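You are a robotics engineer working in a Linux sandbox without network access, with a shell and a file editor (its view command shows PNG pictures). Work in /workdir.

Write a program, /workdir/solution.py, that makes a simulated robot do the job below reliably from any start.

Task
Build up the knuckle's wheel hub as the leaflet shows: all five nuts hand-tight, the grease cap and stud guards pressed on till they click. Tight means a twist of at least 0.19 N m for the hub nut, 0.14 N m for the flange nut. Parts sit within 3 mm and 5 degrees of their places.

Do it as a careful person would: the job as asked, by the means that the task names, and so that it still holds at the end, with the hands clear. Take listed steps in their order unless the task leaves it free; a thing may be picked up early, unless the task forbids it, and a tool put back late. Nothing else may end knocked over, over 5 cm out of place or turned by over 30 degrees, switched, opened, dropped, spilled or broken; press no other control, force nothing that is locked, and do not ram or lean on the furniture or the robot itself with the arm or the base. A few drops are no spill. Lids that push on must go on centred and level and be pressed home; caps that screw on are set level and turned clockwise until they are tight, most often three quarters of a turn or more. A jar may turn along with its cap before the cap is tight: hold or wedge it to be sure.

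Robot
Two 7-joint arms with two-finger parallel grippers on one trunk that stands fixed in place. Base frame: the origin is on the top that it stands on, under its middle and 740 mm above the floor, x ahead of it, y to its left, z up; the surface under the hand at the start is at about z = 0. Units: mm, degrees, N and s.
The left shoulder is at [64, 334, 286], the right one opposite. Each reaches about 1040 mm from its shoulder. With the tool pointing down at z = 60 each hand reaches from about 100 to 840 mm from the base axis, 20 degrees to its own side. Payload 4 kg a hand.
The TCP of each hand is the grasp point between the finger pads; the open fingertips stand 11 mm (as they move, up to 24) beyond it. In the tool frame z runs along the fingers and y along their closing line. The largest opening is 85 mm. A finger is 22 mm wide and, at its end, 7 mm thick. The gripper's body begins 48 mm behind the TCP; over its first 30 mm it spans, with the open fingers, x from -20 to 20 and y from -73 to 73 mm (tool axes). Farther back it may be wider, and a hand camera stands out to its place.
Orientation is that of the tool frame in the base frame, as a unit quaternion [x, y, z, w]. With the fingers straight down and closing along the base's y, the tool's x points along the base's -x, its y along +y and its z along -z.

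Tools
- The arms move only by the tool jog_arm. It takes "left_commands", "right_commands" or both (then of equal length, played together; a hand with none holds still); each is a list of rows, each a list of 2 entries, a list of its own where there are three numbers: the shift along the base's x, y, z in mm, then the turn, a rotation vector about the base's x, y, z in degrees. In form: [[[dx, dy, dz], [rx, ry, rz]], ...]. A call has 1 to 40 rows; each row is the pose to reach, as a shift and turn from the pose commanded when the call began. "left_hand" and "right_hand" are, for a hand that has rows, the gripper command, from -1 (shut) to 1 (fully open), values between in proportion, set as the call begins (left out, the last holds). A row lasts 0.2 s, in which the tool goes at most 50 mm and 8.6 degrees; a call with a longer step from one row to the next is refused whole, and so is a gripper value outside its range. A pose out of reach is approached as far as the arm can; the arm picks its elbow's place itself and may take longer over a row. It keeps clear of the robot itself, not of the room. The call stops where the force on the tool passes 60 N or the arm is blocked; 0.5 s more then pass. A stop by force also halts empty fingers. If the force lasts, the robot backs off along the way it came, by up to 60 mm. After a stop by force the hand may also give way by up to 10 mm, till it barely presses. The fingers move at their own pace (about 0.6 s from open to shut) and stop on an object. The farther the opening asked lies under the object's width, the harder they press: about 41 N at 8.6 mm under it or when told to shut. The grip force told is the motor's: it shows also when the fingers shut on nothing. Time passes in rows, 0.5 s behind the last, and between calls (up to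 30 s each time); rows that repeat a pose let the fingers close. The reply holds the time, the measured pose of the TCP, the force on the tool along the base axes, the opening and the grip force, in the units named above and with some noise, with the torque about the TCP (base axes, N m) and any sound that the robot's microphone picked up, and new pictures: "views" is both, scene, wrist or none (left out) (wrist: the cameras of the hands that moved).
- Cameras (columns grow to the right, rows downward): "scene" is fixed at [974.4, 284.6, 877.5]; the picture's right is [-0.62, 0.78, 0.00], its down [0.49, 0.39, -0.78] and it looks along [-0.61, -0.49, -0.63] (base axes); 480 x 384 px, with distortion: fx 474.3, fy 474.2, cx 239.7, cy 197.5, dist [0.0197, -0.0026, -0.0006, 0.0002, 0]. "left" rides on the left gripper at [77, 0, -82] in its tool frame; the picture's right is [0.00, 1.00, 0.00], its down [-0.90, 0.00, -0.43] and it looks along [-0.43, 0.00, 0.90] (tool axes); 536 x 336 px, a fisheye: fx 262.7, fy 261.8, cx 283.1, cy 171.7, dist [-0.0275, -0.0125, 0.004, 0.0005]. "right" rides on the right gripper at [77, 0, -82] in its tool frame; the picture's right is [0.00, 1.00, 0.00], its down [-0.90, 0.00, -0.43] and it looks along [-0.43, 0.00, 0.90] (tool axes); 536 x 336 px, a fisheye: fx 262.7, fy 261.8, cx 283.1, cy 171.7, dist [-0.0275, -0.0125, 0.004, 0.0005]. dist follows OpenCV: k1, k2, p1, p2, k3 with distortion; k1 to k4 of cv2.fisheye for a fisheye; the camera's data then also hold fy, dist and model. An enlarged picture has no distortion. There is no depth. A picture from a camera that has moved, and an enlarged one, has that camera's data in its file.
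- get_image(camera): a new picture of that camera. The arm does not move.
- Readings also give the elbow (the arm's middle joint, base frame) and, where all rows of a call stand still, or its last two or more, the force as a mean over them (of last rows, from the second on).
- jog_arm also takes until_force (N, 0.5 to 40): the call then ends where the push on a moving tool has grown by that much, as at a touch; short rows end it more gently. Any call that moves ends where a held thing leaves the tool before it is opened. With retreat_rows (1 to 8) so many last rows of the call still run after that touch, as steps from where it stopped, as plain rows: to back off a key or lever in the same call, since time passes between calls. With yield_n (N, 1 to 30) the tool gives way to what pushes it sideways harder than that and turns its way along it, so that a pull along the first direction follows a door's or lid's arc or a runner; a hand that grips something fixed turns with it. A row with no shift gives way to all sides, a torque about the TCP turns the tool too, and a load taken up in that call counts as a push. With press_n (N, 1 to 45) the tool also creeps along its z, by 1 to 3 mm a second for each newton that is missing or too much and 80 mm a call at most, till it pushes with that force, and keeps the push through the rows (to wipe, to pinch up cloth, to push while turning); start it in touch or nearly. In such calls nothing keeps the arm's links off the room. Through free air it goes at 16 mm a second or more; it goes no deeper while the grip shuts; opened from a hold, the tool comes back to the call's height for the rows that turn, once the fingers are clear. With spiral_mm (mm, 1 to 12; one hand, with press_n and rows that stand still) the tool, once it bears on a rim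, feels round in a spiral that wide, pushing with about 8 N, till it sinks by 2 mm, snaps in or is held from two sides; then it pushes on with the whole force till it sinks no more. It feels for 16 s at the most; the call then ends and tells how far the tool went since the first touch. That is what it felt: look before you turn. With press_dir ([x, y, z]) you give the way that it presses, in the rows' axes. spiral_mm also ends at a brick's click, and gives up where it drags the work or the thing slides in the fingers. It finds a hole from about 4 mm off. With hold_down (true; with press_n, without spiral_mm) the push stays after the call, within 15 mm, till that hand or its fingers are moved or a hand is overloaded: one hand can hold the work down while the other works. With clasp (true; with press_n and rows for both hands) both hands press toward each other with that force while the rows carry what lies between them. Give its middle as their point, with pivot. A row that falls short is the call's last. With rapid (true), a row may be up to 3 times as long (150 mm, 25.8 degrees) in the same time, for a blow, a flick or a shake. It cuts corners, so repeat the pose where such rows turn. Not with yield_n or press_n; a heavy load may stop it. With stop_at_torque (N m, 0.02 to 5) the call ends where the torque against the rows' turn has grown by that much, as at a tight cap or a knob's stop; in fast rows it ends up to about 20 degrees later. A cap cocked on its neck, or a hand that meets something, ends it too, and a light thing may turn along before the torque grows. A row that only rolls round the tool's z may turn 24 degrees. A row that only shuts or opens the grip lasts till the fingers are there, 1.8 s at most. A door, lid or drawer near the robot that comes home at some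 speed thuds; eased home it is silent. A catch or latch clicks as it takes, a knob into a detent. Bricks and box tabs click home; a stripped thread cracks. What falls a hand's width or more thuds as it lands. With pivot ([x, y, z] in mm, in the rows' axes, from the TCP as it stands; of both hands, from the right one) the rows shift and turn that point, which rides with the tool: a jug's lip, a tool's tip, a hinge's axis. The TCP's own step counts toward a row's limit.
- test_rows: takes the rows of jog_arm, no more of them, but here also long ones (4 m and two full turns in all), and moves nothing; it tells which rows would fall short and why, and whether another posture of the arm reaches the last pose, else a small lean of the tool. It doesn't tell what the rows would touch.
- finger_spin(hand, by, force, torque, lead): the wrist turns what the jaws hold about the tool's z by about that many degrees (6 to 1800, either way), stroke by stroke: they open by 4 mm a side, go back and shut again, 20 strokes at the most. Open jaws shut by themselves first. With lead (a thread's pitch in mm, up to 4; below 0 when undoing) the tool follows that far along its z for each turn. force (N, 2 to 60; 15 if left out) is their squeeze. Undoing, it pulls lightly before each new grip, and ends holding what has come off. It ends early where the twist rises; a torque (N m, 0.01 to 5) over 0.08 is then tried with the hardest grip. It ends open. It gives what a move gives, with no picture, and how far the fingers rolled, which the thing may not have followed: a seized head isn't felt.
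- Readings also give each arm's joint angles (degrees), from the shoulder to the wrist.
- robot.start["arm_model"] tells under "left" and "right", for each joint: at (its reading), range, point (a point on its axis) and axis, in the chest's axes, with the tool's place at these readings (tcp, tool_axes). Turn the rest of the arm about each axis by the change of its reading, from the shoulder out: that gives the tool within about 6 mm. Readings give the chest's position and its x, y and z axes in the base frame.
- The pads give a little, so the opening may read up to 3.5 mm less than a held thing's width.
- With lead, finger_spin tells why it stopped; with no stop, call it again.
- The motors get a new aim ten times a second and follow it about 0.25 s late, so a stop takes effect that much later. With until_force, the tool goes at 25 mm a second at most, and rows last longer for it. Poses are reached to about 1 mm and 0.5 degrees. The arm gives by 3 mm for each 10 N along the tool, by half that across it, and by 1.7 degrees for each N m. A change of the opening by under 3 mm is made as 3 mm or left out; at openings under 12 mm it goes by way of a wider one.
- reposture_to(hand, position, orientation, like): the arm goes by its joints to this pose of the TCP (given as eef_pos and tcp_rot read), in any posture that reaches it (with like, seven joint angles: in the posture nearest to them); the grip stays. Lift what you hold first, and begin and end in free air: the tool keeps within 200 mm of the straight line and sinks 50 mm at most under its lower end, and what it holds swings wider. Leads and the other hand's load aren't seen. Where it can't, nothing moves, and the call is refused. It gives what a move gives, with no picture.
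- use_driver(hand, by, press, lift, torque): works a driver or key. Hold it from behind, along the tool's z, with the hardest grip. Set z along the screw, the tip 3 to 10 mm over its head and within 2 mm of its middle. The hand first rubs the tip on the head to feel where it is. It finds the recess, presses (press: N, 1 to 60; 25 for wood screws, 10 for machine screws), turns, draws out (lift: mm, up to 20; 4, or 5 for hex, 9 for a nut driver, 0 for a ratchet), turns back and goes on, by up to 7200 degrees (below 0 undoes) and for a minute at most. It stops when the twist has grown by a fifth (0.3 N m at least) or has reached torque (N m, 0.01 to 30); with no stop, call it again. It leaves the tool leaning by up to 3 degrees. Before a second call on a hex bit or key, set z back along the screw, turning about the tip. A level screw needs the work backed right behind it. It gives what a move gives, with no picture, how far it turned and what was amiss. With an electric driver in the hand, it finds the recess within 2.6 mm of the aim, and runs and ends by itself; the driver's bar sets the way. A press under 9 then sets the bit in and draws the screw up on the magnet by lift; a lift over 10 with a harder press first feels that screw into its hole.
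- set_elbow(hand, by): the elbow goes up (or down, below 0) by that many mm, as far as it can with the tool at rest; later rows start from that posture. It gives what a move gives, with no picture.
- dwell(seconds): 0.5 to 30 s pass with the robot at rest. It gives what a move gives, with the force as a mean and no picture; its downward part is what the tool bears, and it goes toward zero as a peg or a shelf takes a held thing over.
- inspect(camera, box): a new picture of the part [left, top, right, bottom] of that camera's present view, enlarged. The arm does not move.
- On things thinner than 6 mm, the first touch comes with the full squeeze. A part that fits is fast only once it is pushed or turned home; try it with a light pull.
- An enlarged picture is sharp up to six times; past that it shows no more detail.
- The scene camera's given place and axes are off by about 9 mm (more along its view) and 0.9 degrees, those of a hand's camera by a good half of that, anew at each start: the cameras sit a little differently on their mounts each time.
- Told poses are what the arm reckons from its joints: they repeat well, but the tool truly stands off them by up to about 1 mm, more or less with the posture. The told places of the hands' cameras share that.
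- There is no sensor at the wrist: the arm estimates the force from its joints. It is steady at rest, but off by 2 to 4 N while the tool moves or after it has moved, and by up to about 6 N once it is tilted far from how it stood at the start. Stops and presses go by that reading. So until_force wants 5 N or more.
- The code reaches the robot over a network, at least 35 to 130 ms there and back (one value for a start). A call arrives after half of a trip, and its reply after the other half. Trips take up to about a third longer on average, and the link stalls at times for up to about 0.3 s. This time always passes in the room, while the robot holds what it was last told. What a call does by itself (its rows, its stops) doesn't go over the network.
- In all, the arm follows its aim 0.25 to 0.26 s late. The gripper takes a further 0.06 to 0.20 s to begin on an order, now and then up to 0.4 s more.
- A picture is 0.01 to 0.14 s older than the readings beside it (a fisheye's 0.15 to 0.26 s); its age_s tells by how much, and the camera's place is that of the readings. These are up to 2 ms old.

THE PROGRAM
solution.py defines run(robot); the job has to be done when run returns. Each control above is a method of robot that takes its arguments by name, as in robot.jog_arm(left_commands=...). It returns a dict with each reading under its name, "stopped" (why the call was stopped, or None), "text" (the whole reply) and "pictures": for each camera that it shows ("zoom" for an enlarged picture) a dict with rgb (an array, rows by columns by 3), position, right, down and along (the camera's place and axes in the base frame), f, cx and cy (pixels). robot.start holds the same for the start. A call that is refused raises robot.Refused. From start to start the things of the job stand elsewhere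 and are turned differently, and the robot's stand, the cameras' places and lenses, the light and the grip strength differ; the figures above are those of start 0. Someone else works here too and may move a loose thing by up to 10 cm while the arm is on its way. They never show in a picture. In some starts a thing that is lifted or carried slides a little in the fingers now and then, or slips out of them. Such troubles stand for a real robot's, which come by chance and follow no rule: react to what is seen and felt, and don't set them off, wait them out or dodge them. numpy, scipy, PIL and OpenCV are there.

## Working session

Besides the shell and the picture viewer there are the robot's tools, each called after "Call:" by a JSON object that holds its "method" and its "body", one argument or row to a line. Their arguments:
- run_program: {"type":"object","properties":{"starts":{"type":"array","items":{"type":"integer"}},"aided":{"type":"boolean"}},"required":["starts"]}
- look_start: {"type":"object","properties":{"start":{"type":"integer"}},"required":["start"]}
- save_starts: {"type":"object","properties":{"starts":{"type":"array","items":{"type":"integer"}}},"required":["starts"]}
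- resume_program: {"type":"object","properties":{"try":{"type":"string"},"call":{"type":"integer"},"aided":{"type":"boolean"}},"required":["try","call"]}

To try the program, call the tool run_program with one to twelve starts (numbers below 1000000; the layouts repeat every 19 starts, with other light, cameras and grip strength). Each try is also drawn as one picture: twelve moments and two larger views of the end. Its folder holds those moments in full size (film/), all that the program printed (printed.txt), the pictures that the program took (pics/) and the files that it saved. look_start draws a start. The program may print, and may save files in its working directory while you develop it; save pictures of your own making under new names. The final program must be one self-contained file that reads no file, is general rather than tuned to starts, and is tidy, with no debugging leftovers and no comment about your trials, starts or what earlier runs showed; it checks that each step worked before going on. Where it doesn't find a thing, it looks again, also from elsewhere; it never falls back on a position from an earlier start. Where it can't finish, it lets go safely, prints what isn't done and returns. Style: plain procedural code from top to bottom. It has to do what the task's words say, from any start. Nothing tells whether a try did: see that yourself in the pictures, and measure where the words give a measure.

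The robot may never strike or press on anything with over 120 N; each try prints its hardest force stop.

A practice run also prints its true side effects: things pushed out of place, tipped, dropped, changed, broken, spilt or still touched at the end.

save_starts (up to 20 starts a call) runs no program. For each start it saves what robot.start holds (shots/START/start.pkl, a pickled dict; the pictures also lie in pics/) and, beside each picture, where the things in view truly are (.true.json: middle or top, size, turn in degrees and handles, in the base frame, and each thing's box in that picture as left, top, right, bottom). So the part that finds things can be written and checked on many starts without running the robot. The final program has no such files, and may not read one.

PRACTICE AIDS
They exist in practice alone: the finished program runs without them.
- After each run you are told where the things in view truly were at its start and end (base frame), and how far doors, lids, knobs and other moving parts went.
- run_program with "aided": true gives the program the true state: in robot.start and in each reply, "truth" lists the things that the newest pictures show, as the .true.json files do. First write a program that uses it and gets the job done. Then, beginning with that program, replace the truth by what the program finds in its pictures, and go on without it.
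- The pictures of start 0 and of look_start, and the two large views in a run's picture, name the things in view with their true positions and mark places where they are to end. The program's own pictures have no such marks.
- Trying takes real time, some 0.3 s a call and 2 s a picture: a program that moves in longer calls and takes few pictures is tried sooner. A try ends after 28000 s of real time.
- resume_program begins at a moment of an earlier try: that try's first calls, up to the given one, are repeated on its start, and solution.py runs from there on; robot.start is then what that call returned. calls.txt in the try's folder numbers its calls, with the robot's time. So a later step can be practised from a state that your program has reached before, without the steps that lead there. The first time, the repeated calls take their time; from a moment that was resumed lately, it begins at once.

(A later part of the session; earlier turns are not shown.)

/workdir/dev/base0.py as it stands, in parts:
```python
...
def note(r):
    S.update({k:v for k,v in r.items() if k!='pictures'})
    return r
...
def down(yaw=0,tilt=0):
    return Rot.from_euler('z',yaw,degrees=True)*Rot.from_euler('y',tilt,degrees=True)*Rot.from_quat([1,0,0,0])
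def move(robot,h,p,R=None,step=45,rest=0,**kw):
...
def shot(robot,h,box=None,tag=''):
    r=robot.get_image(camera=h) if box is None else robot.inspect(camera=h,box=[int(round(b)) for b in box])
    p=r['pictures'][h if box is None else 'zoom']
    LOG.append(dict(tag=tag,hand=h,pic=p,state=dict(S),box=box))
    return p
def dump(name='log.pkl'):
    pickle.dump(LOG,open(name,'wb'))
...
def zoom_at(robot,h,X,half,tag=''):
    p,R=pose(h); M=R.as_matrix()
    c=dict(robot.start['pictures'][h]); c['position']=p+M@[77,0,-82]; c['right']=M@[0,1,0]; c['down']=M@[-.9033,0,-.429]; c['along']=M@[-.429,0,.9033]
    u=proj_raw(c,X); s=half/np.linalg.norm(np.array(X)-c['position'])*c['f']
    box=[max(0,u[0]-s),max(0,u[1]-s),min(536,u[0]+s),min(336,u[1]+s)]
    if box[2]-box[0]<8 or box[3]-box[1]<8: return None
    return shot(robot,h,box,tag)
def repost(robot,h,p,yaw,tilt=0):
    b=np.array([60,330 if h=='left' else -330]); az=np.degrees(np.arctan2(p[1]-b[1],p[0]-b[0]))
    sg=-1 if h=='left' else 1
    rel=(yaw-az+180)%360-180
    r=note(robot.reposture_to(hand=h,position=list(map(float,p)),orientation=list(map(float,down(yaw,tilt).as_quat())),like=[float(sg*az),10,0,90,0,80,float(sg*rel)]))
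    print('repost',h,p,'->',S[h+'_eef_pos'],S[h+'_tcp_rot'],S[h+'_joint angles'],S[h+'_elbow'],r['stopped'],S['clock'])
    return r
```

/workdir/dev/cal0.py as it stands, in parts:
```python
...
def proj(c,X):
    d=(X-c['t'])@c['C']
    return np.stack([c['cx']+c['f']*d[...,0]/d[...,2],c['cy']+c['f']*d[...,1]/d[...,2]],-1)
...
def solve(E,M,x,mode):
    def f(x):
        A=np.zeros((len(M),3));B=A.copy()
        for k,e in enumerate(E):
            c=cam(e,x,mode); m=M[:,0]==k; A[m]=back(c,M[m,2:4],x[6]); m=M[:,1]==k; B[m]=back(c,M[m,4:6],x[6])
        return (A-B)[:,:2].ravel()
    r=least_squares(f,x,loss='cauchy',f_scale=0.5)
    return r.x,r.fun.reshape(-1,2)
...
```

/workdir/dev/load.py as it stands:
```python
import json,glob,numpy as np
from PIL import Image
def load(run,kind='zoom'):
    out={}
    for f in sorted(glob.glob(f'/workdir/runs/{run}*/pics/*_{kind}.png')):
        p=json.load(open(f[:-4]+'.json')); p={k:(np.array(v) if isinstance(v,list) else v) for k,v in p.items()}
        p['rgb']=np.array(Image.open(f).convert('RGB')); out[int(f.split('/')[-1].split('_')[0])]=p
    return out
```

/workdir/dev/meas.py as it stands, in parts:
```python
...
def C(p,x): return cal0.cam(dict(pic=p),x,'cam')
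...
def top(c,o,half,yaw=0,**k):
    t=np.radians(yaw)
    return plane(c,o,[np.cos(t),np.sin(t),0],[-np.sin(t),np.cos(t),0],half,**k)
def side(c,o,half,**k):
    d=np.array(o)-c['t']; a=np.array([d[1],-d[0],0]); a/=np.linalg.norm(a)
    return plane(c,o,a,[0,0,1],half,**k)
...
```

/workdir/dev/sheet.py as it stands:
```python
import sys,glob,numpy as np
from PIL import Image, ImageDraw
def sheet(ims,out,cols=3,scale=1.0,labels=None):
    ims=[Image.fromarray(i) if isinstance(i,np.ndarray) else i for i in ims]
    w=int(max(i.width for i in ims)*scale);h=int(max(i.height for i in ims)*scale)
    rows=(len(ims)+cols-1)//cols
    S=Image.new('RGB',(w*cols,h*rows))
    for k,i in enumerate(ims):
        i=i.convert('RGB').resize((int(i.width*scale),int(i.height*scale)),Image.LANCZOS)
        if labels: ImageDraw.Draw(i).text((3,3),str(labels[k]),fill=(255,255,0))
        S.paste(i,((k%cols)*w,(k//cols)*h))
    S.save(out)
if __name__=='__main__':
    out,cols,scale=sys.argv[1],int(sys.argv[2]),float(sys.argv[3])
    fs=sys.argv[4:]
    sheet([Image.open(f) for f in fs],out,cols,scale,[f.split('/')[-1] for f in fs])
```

View /workdir/v/a.png

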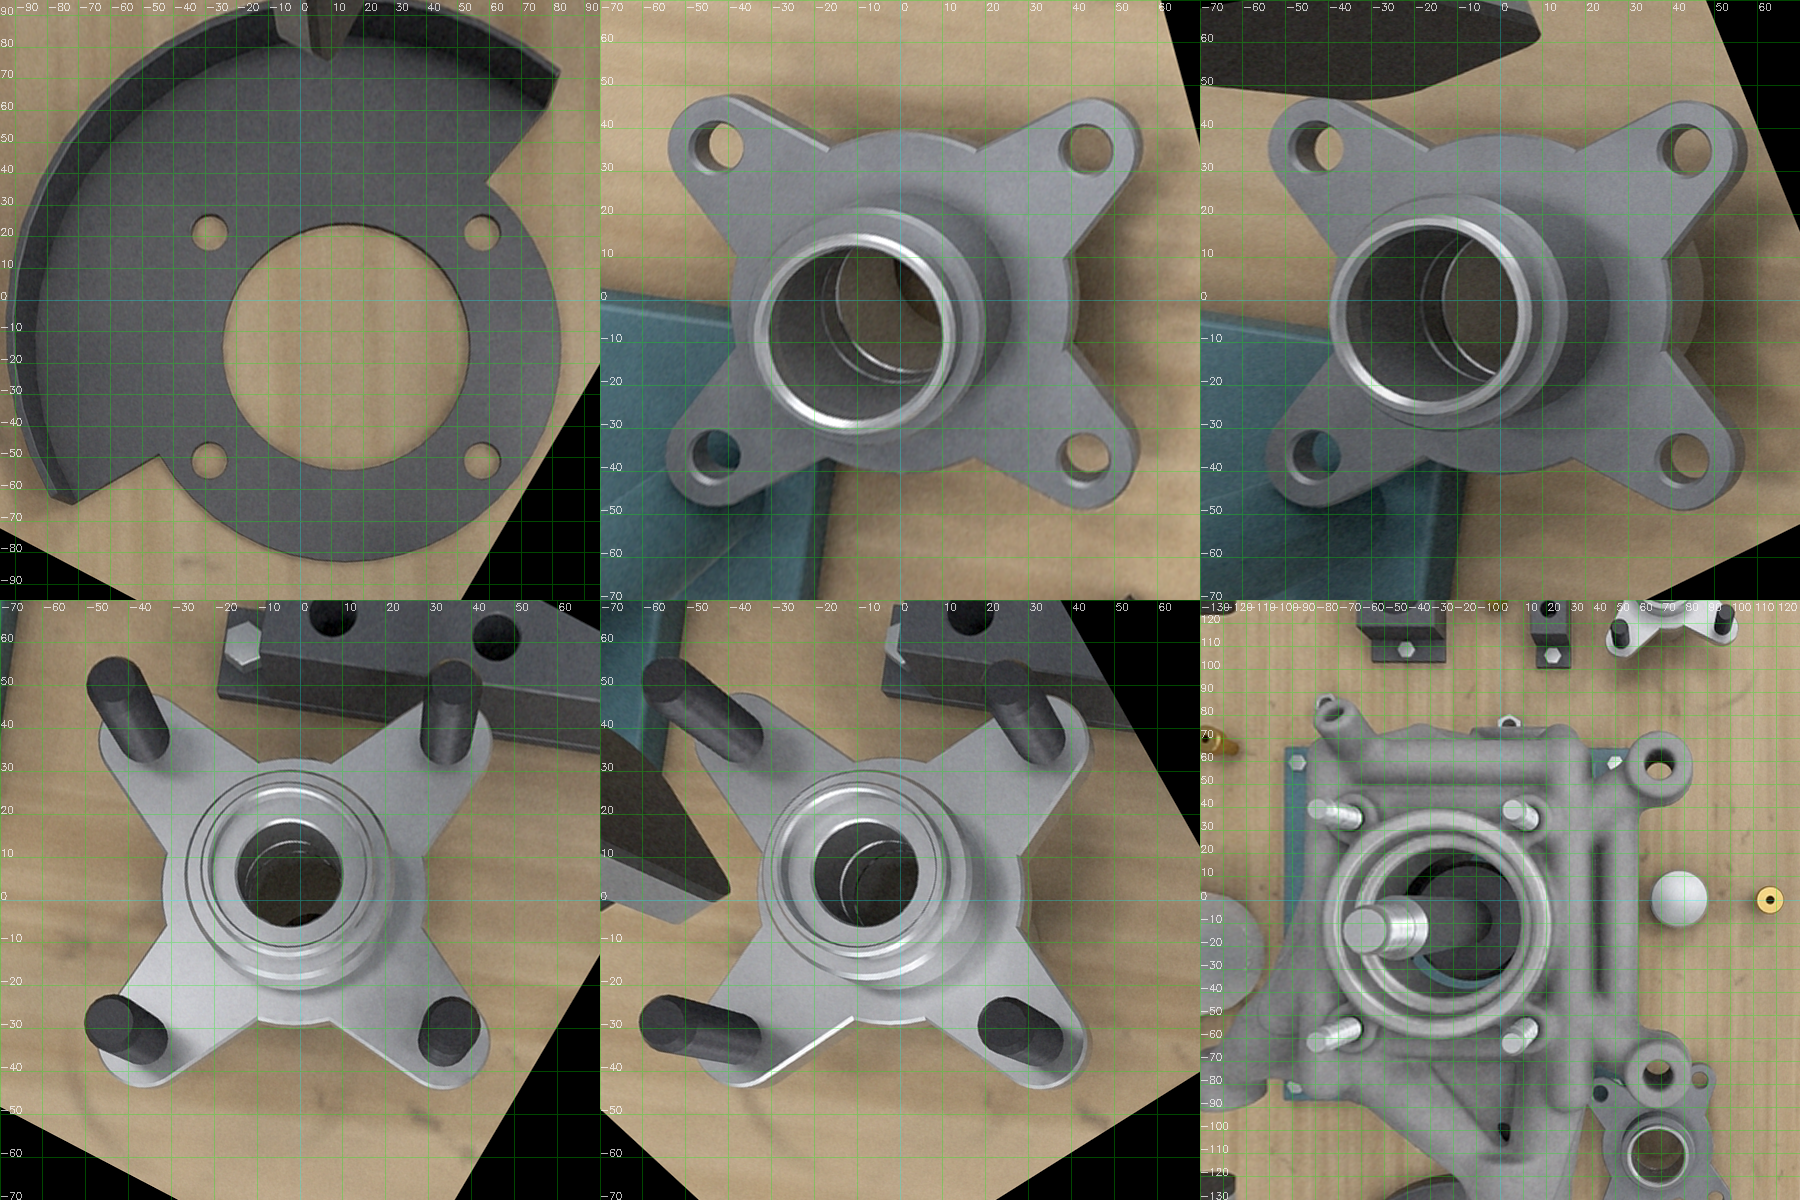

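```bash
cd /workdir; python3 - <<'EOF'
import sys; sys.path.insert(0,'/workdir/dev')
from meas import *
x=np.load('dev/x1.npy')
P=load('006');Q=load('007')
k=dict(n=480)
ims=[side(C(P[20],x),[485,-288,15],20,grid=5,**k),side(C(P[21],x),[420,-288,15],30,grid=5,**k),side(C(P[38],x),[405,-465,30],50,grid=5,**k),side(C(P[61],x),[409,-74,40],50,grid=5,**k),
side(C(Q[9],x),[195,176,20],25,grid=5,**k),side(C(Q[16],x),[195,176,20],25,grid=5,**k),top(C(P[62],x),[244,10,13],15,grid=5,**k),top(C(Q[11],x),[314,173,13],20,grid=5,**k),
top(C(P[44],x),[410,-659,8],35,grid=5,**k),top(C(P[63],x),[215,85,15],35,grid=5,**k),top(C(Q[22],x),[215,-65,25],45,grid=5,**k),side(C(P[58],x),[373,92,15],20,grid=5,**k)]
sheet(ims,'v/a.png',4)
EOF
```

```text
(no output)
```

View /workdir/v/a.png

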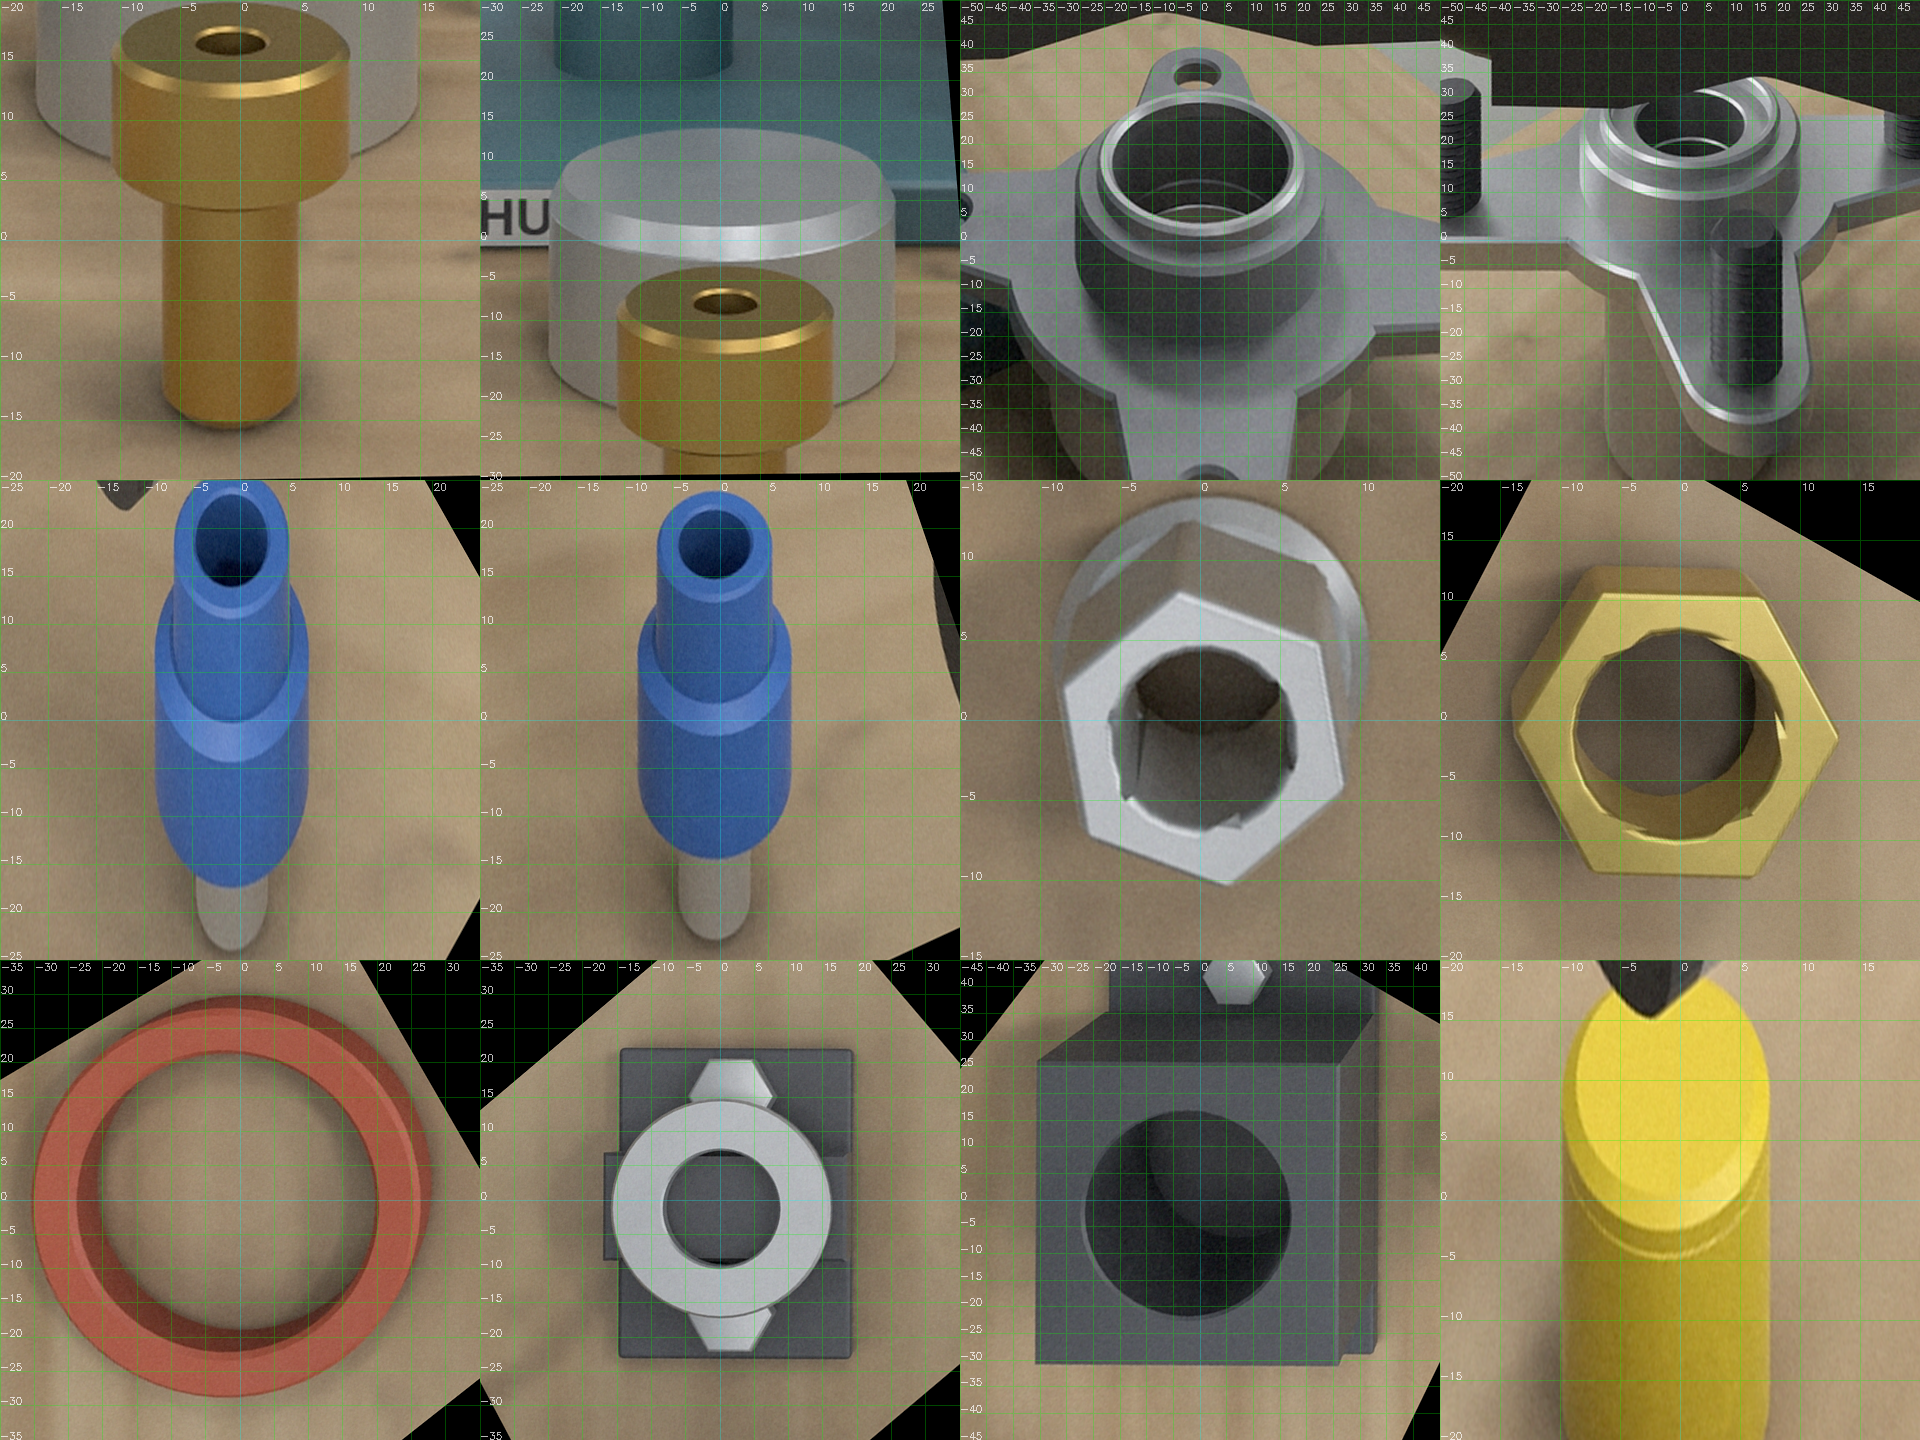

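```bash
cd /workdir; cat >> dev/meas.py <<'EOF'
from scipy.ndimage import map_coordinates
def snap(c,P,T,reach):
    if 'log' not in c: c['log']=cv2.GaussianBlur(np.log(c['rgb'].astype(np.float32)+20),(0,0),0.9)
    u=proj(c,P); t=proj(c,P+T*.01)-u; t/=np.linalg.norm(t,axis=1)[:,None]; n=np.stack([t[:,1],-t[:,0]],1)
    s=np.arange(-reach-1,reach+1.01,.5)
    q=(u[:,None]+s[None,:,None]*n[:,None]).astype(np.float32)
    v=cv2.remap(c['log'],q[...,0],q[...,1],cv2.INTER_LINEAR)
    g=np.linalg.norm(v[:,2:]-v[:,:-2],axis=2); s=s[1:-1]
    k=(g*np.exp(-.5*(s/reach)**2)).argmax(1); i=np.arange(len(k))
    ok=(k>0)&(k<len(s)-1)&(u>3).all(1)&(u<532).all(1); k=np.clip(k,1,len(s)-2)
    a,b,cc=g[i,k-1],g[i,k],g[i,k+1]; d=np.clip((a-cc)/(2*(a-2*b+cc)-1e-9),-1,1)
    return u+(s[k]+d*.5)[:,None]*n,n,ok*np.minimum(b/0.03,1)
def circ(p,n=60):
    a=np.arange(n)*2*np.pi/n
    return np.stack([p[0]+p[3]*np.cos(a),p[1]+p[3]*np.sin(a),p[2]+0*a],1),np.stack([-np.sin(a),np.cos(a),0*a],1)
def fitcirc(cs,p,reaches=(6,4,3,2,2)):
    p=np.array(p,float)
    for re in reaches:
        D=[snap(c,*circ(p),re) for c in cs]
        f=lambda p:np.concatenate([((proj(c,circ(p)[0])-q)*n).sum(1)*w for c,(q,n,w) in zip(cs,D)])
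        r=least_squares(f,p,loss='cauchy',f_scale=.7); p=r.x
    return p.round(2),np.median(abs(r.fun)).round(2)
def tri(cs,us):
    A=np.zeros((3,3));b=np.zeros(3)
    for c,u in zip(cs,us):
        d=c['C']@[(u[0]-c['cx'])/c['f'],(u[1]-c['cy'])/c['f'],1]; d/=np.linalg.norm(d); M=np.eye(3)-np.outer(d,d); A+=M;b+=M@c['t']
    return np.linalg.solve(A,b).round(1)
def draw(c,curves,scale=1):
    im=cv2.resize(c['rgb'],None,fx=scale,fy=scale,interpolation=cv2.INTER_CUBIC)
    for P in curves:
        for u in proj(c,P): cv2.circle(im,tuple(np.round((u+.5)*scale-.5).astype(int).tolist()),0,(255,0,0),1)
    return im
EOF
python3 - <<'EOF'
import sys; sys.path.insert(0,'/workdir/dev')
from meas import *
x=np.load('dev/x1.npy')
L=pickle.load(open('runs/005_start1/log.pkl','rb'))
K=[C(e['pic'],x) for e in L if e['tag']=='K' and e['box'] is not None]
P=load('006')
# pixel picks from the 0.9-scale sheet
o=[(0,0),(482,0),(964,0),(1446,0),(0,482)]
def px(pts): return [((np.array(p)-o[i])/0.9) for i,p in enumerate(pts)]
sp=tri(K,px([(268,372),(679,375),(1121,322),(1745,317),(263,742)])); print('spindle',sp)
s1=tri(K,px([(120,198),(516,254),(977,321),(1708,72),(427,757)])); print(s1)
s2=tri(K,px([(412,200),(716,135),(1096,80),(1914,204),(226,858)])); print(s2)
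s3=tri(K,px([(135,405),(662,452),(1168,414),(1569,316),(300,497)])); print(s3)
s4=tri(K,px([(384,407),(846,363),(1308,208),(1755,409),(75,628)])); print(s4)
cur=[]
for p in [[*sp,6.6],[*s1,3.8],[*s2,3.8],[*s3,3.8],[*s4,3.8]]:
    r=fitcirc(K,p,(4,3,2,2)); print(r); cur.append(circ(r[0])[0])
c=sp
ims=[top(K[i],[c[0],c[1],205],100,n=640) for i in (0,2,4)]+[side(C(P[i],x),[c[0],c[1],170],130,n=640) for i in (13,29)]+[top(C(P[13],x),[c[0],c[1],205],130,n=640)]
sheet(ims,'v/a.png',3)
EOF
```

```text
spindle [ 313.7 -300.   291. ]
[ 317.5 -289.8  308.4]
[ 327.7 -292.   305.3]
[ 321.9 -301.   330. ]
[ 332.1 -302.9  325.6]
(array([ 313.64, -300.15,  292.06,    6.6 ]), np.float64(0.56))
(array([ 317.73, -290.12,  308.43,    4.24]), np.float64(0.55))
(array([ 327.28, -292.21,  304.75,    3.62]), np.float64(0.73))
(array([ 322.07, -301.12,  330.54,    3.6 ]), np.float64(0.73))
(array([ 332.58, -303.09,  326.49,    3.98]), np.float64(0.66))
```

```bash
cd /workdir; python3 - <<'EOF'
import sys; sys.path.insert(0,'/workdir/dev')
from meas import *
x=np.load('dev/x1.npy')
L=pickle.load(open('runs/005_start1/log.pkl','rb'))
K=[C(e['pic'],x) for e in L if e['tag']=='K' and e['box'] is not None]
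P=load('006')
o=[(0,0),(482,0),(964,0),(1446,0),(0,482)]
def px(pts): return [((np.array(p)-o[i])/0.9) for i,p in enumerate(pts)]
S=[tri(K,px([(120,198),(716,135),(1308,208),(1569,316),(226,858)])),
tri(K[:2]+K[3:],[u for i,u in enumerate(px([(412,200),(846,363),(1168,414),(1708,72),(75,628)])) if i!=2]),
tri(K[:2],px([(135,405),(516,254)])),tri(K[:2],px([(384,407),(662,452)]))]
for s in S: print(s,fitcirc(K,[*s,3.8],(4,3,2,2)))
c=[313.6,-300.1]
ims=[top(K[i],[c[0],c[1],228],100,n=640) for i in (0,2,4)]+[side(C(P[i],x),[c[0],c[1],170],130,n=640) for i in (15,29)]+[top(C(P[13],x),[c[0],c[1],228],130,n=640)]
sheet(ims,'v/a.png',3)
EOF
```

```text
[ 349.8 -257.3  250.5] (array([ 349.77, -257.44,  251.83,    3.59]), np.float64(0.47))
[ 349.5 -343.2  250. ] (array([ 349.24, -343.23,  251.77,    3.61]), np.float64(0.54))
[ 278.8 -257.1  251.2] (array([ 277.95, -257.11,  251.85,    3.58]), np.float64(0.4))
[ 277.4 -342.5  250.3] (array([ 277.4 , -342.87,  251.72,    3.62]), np.float64(0.29))
```

View /workdir/v/a.png

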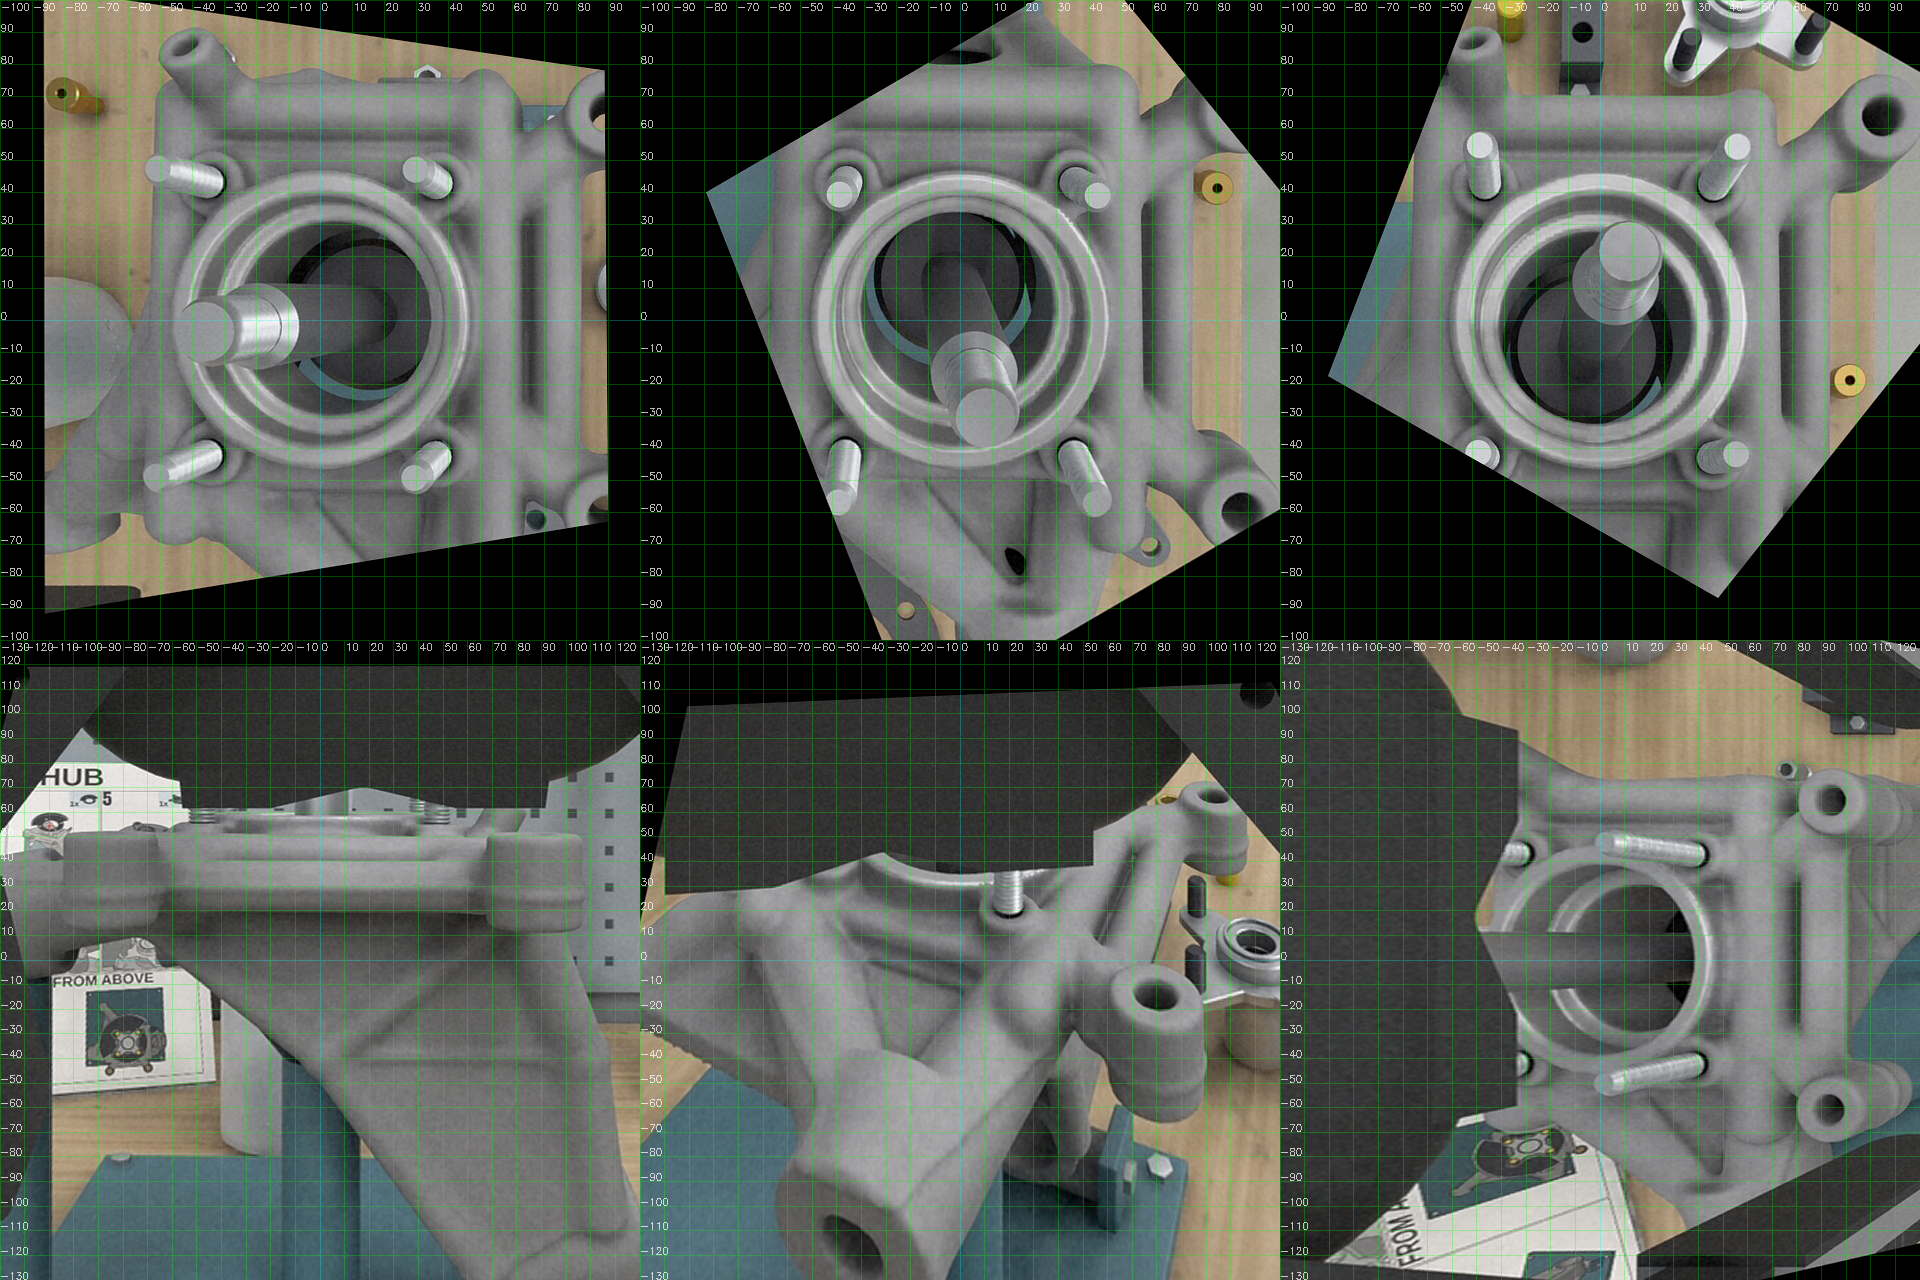

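```bash
cd /workdir; python3 - <<'EOF'
import sys; sys.path.insert(0,'/workdir/dev')
from meas import *
x=np.load('dev/x1.npy')
L=pickle.load(open('runs/005_start1/log.pkl','rb'))
K=[C(e['pic'],x) for e in L if e['tag']=='K' and e['box'] is not None]
P=load('006');R4=load('004')
V=K+[C(P[i],x) for i in (6,8,13)]+[C(p,x) for p in R4.values()]
c=np.array([313.6,-300.2,0])
ims=[]
for name,p in [('earL',[88,62,220]),('earR',[88,-58,220]),('sensor',[-38,79,232])]:
    vs=[v for v in V if (abs(proj(v,c+p)-268)<255).all()]
    ims+=([top(v,c+p,20,n=240,grid=5) for v in vs]+[np.zeros((240,240,3),np.uint8)]*8)[:8]
for p in [[0,0,229,46],[0,0,229,39],[0,0,229,41],[0,0,222,33],[0,0,222,31]]:
    print(p,fitcirc(K,np.r_[c,0]+p,(4,3,2,2)))
sheet(ims,'v/a.png',8)
# start pictures, rectified to z=229
def fish(p,X):
    d=X-p['position']; x,y,z=d@p['right'],d@p['down'],d@p['along']
    r=np.hypot(x,y); th=np.arctan2(r,z); k=p['dist']
    td=th*(1+k[0]*th**2+k[1]*th**4+k[2]*th**6+k[3]*th**8)
    return np.stack([p['cx']+p['f']*td*x/r,p['cy']+p['fy']*td*y/r],-1).astype(np.float32)
ims=[]
for s in range(19):
    p=pickle.load(open(f'shots/{s}/start.pkl','rb'))['pictures']['right']
    g=np.arange(-160,160)*1.25
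    X=np.stack(np.broadcast_arrays(310+g[None],-300-g[:,None],229.),-1)
    u=fish(p,X); im=cv2.remap(p['rgb'],u[...,0],u[...,1],cv2.INTER_CUBIC); cv2.drawMarker(im,(160,160),(255,0,0)); ims.append(im)
sheet(ims,'v/b.png',7,0.85,list(range(19)))
EOF
```

```text
[0, 0, 229, 46] (array([ 313.42, -300.46,  227.34,   46.4 ]), np.float64(0.76))
[0, 0, 229, 39] (array([ 313.22, -300.2 ,  228.22,   38.84]), np.float64(0.62))
[0, 0, 229, 41] (array([ 313.47, -300.12,  228.33,   40.46]), np.float64(0.5))
[0, 0, 222, 33] (array([ 313.79, -300.08,  218.06,   31.85]), np.float64(0.55))
[0, 0, 222, 31] (array([ 313.54, -300.16,  216.68,   31.75]), np.float64(0.44))
```

View /workdir/v/a.png

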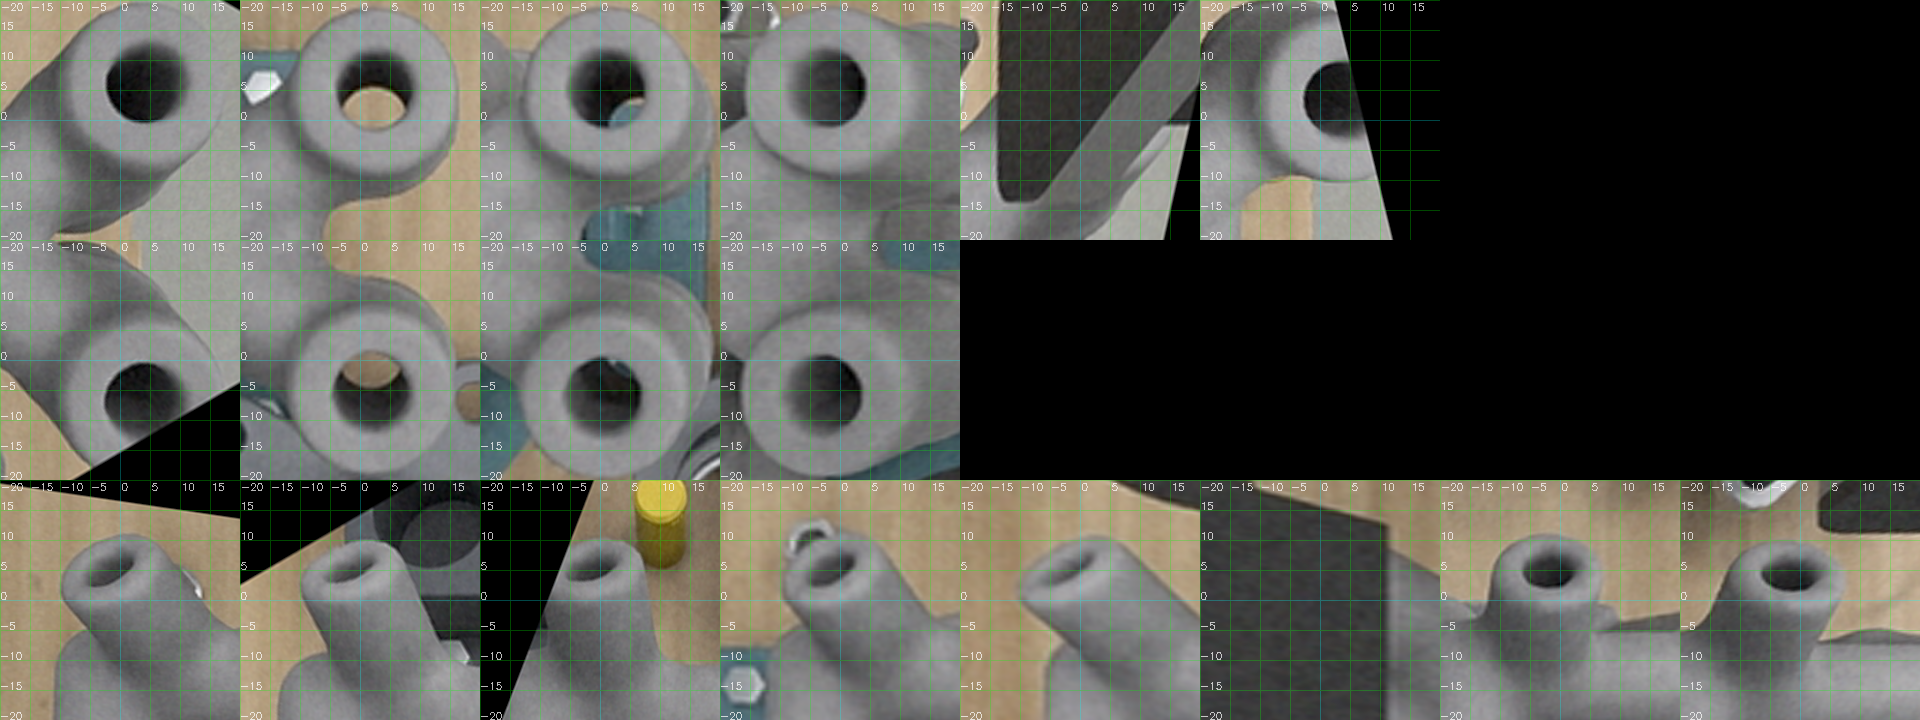

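View /workdir/v/b.png

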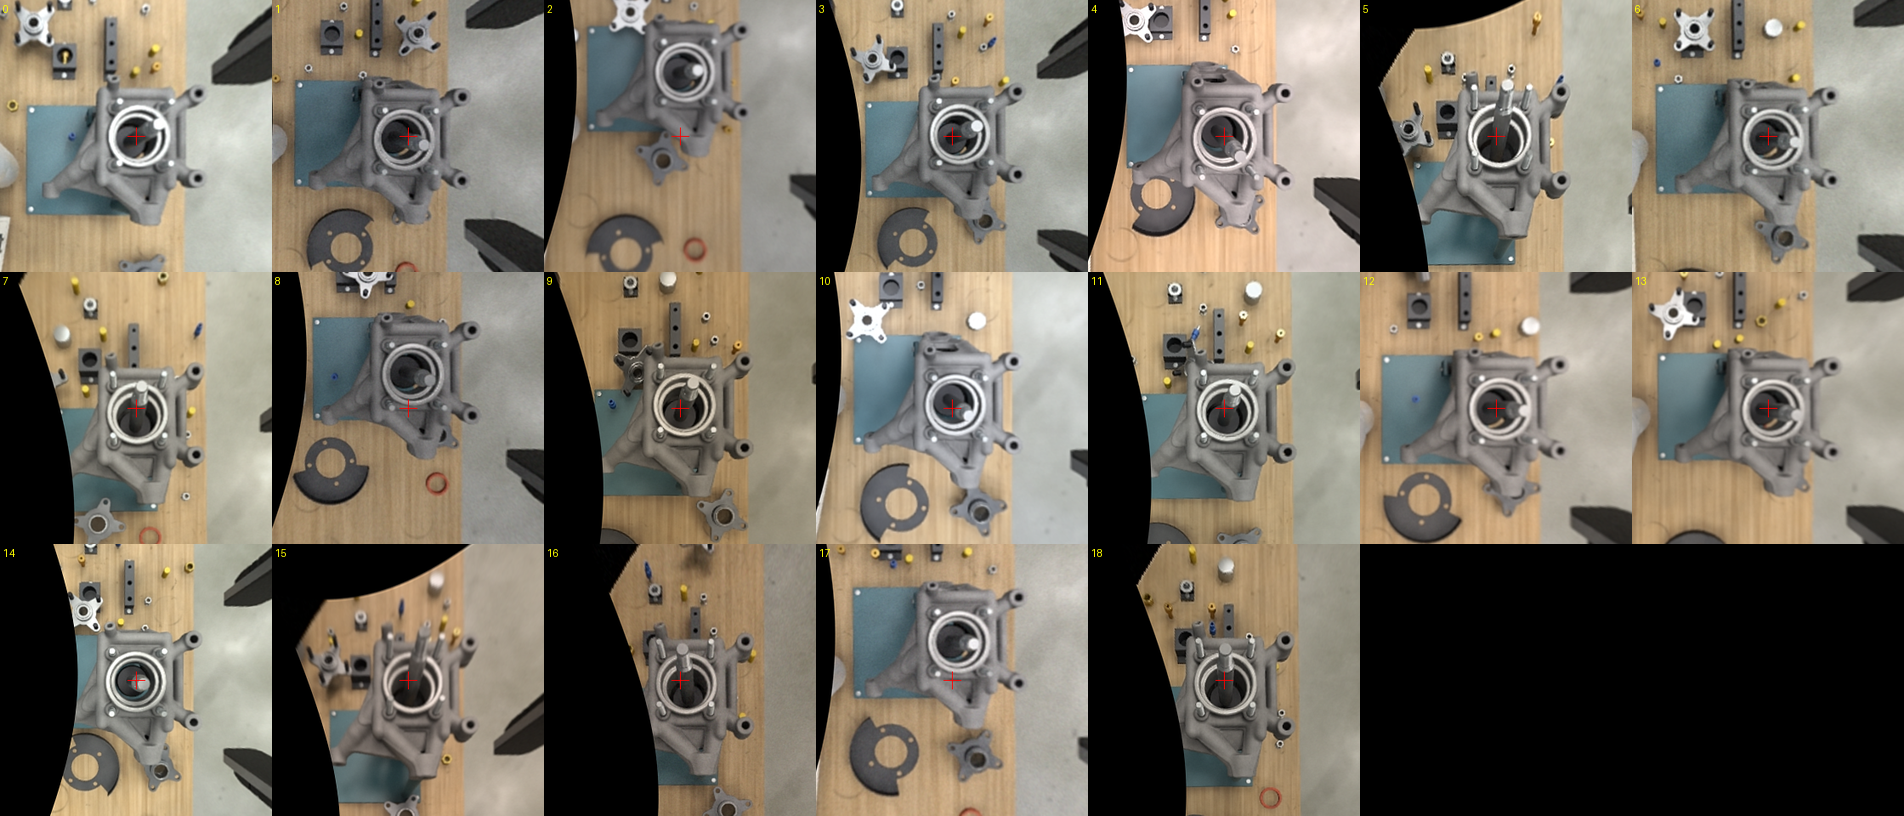

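```bash
cd /workdir; cat dev/base0.py > solution.py; cat >> solution.py <<'EOF'
def run(robot):
    note(robot.start)
    repost(robot,'left',[330,300,350],0)
    repost(robot,'right',[330,-290,420],0)
    def look(X,yaw,tilt,dist,half,tag,h='right'):
        R=down(yaw,tilt); p=np.array(X)-R.apply([77,0,-82]+dist*np.array([-.33,0,.944]))
        move(robot,h,p,R,rest=3); zoom_at(robot,h,X,half,tag)
    Sn=[273,-215.5,228]
    for yaw,tilt in [(0,0),(0,30),(60,20),(115,10),(115,35),(150,20),(115,-15)]:
        look(Sn,yaw,tilt,215,26,'boss')
    move(robot,'right',[330,-290,420],down(60))
    for X in ([404,-234,215],[404,-364,215]):
        for yaw,tilt in [(0,10),(70,0),(-70,0)]:
            look(X,yaw,tilt,215,26,'ear')
    for yaw in (-70,0,90):
        look([313,-300,220],yaw,0,330,190,'all')
    move(robot,'right',[420,-290,420],down(60))
    move(robot,'right',[450,-40,300],down(0))
    for X,half in [([450,-40,400],170)]:
        repost(robot,'left',[450,230,420],90,60); zoom_at(robot,'left',X,half,'hand'); shot(robot,'left',None,'hand')
        move(robot,'right',[450,-40,300],down(-90),right_hand=-0.6,rest=3);  zoom_at(robot,'left',X,half,'hand')
    dump()
EOF
```

```text
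(no output)
```

Call:
{"method": "run_program", "body": {
  "starts": [1]
}}

```text
start 1: the program ran to its end; ended at 79 s after 42 calls; force stops 0; side effects: none; picture: runs/008_start1/film.png
truly, at the start (base frame, mm): splash shield middle [242.0, -581.0, 8.0], turned -2.0 degrees; bearing unit middle [405.0, -465.0, 24.0], turned -82.0 degrees; grease seal middle [410.0, -659.0, 4.0], turned 4.0 degrees; wheel hub middle [409.0, -74.0, 38.0], turned 98.0 degrees; hub washer middle [215.0, 85.0, 14.0], turned 90.0 degrees; guide bush middle [485.0, -288.0, 15.0], turned -124.0 degrees; guide bush middle [80.0, -175.0, 15.0], turned 135.0 degrees; speed sensor middle [195.0, 176.0, 19.0], turned 60.0 degrees; flange nut middle [158.0, -145.0, 7.0], turned 40.0 degrees; flange nut middle [244.0, 10.0, 7.0], turned -170.0 degrees; flange nut middle [294.0, -160.0, 7.0], turned -123.0 degrees; flange nut middle [450.0, 162.0, 7.0], turned -13.0 degrees; hub nut middle [314.0, 173.0, 7.0], turned -91.0 degrees; grease cap middle [420.0, -288.0, 12.0], turned -62.0 degrees; stud guard middle [281.0, -61.0, 13.0], turned 10.0 degrees; stud guard middle [373.0, 92.0, 13.0], turned 174.0 degrees
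truly, at the end (base frame, mm): splash shield middle [242.0, -581.0, 8.0], turned -2.0 degrees; bearing unit middle [405.0, -465.0, 24.0], turned -82.0 degrees; grease seal middle [410.0, -659.0, 4.0], turned 4.0 degrees; wheel hub middle [409.0, -74.0, 38.0], turned 98.0 degrees; hub washer middle [215.0, 85.0, 14.0], turned 90.0 degrees; guide bush middle [485.0, -288.0, 15.0], turned -124.0 degrees; guide bush middle [80.0, -175.0, 15.0], turned 135.0 degrees; speed sensor middle [195.0, 176.0, 19.0], turned 60.0 degrees; flange nut middle [158.0, -145.0, 7.0], turned 40.0 degrees; flange nut middle [244.0, 10.0, 7.0], turned -170.0 degrees; flange nut middle [294.0, -160.0, 7.0], turned -123.0 degrees; flange nut middle [450.0, 162.0, 7.0], turned -13.0 degrees; hub nut middle [314.0, 173.0, 7.0], turned -91.0 degrees; grease cap middle [420.0, -288.0, 12.0], turned -62.0 degrees; stud guard middle [281.0, -61.0, 13.0], turned 10.0 degrees; stud guard middle [373.0, 92.0, 13.0], turned 174.0 degrees
 420.0] [0.866, 0.499, 0.004, 0.002] [16.4, -6.2, 7.1, 91.6, 0.8, 94.1, 50.6] [18.1, -347.9, 704.1] [-1.5, 0.5, -0.6] 85.1 None 35.6
move right [ 419.  -234.   335.2] -> [419.9, -233.8, 334.1] [0.996, 0.001, -0.091, -0.002] [18.7, 16.0, 8.2, 83.6, -4.3, 90.8, -10.3] [171.8, -298.0, 689.9] [-1.4, 1.1, -0.3] 85.1 None 38.5
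move right [ 401.9 -239.7  336. ] -> [401.9, -239.3, 336.5] [0.819, 0.574, 0.002, -0.001] [13.2, 6.1, -1.4, 94.6, 0.0, 79.3, 55.4] [105.1, -325.1, 704.0] [0.1, -0.3, 0.5] 85.1 None 41.6
move right [ 401.9 -228.3  336. ] -> [402.1, -228.7, 336.1] [0.819, -0.574, 0.001, 0.0] [22.4, 6.3, 6.9, 94.4, -0.7, 79.3, -85.5] [105.8, -317.1, 704.0] [-0.4, -0.4, 0.1] 85.1 None 46.6
move right [ 419.  -364.   335.2] -> [418.5, -363.8, 334.7] [0.996, 0.0, -0.088, 0.0] [1.1, 14.3, 7.9, 85.7, -0.8, 90.2, 6.8] [165.0, -333.0, 693.1] [-0.4, 0.2, 0.8] 85.1 None 49.7
move right [ 401.9 -369.7  336. ] -> [402.0, -370.1, 336.6] [0.82, 0.572, 0.002, 0.0] [-6.4, 4.7, 0.7, 96.2, -0.2, 78.9, 76.9] [93.1, -339.1, 705.0] [0.2, 0.9, 1.2] 85.1 None 52.9
move right [ 401.9 -358.3  336. ] -> [402.1, -357.9, 335.7] [0.82, -0.572, 0.0, -0.002] [1.7, 4.5, 7.3, 96.6, -0.7, 78.9, -64.1] [94.0, -334.2, 704.9] [-1.5, -0.4, 0.6] 85.1 None 57.8
move right [ 323.9 -330.   449.5] -> [323.8, -329.9, 449.7] [0.818, -0.576, 0.0, 0.001] [4.3, -6.3, 3.9, 86.2, 0.5, 100.2, -70.7] [14.9, -339.0, 704.2] [-0.6, -0.8, 0.4] 85.1 None 60.0
move right [ 344.9 -300.   449.5] -> [345.0, -299.7, 449.2] [1.0, 0.001, -0.002, 0.001] [10.6, -3.2, 4.4, 83.5, 0.3, 99.9, -6.1] [38.9, -338.9, 706.0] [-0.5, -0.4, 0.8] 85.1 None 63.1
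move right [ 313.  -268.1  449.5] -> [313.0, -269.2, 450.2] [0.708, 0.707, 0.002, -0.002] [23.3, -7.1, 8.6, 86.7, 0.8, 100.2, 75.2] [14.9, -354.9, 702.9] [-0.5, -1.2, 0.0] 85.1 None 66.9
move right [ 420 -290  420] -> [420.5, -289.8, 419.5] [0.866, 0.501, -0.002, 0.0] [17.8, 6.7, 13.5, 78.8, -1.4, 94.9, 55.7] [109.8, -319.9, 704.0] [-1.4, 0.4, -0.8] 85.1 None 68.5
move right [450 -40 300] -> [449.1, -39.3, 300.0] [1.0, -0.001, -0.001, 0.001] [47.9, 25.2, 18.0, 76.1, -7.6, 80.1, -30.3] [185.9, -200.0, 666.0] [-1.2, -1.0, -0.2] 85.1 None 70.8
repost left [450, 230, 420] -> [450.1, 230.3, 420.3] [0.611, 0.613, -0.354, 0.353] [-35.5, 19.1, -16.4, 92.2, -50.0, 94.3, -63.5] [167.1, 413.0, 684.0] None 74.6
move right [450 -40 300] -> [450.7, -39.7, 299.4] [0.708, -0.706, 0.002, 0.001] [60.9, 27.9, 40.0, 76.6, -17.3, 81.7, -111.6] [163.0, -158.1, 655.9] [-0.1, -0.1, 0.3] 17.3 None 78.5
```

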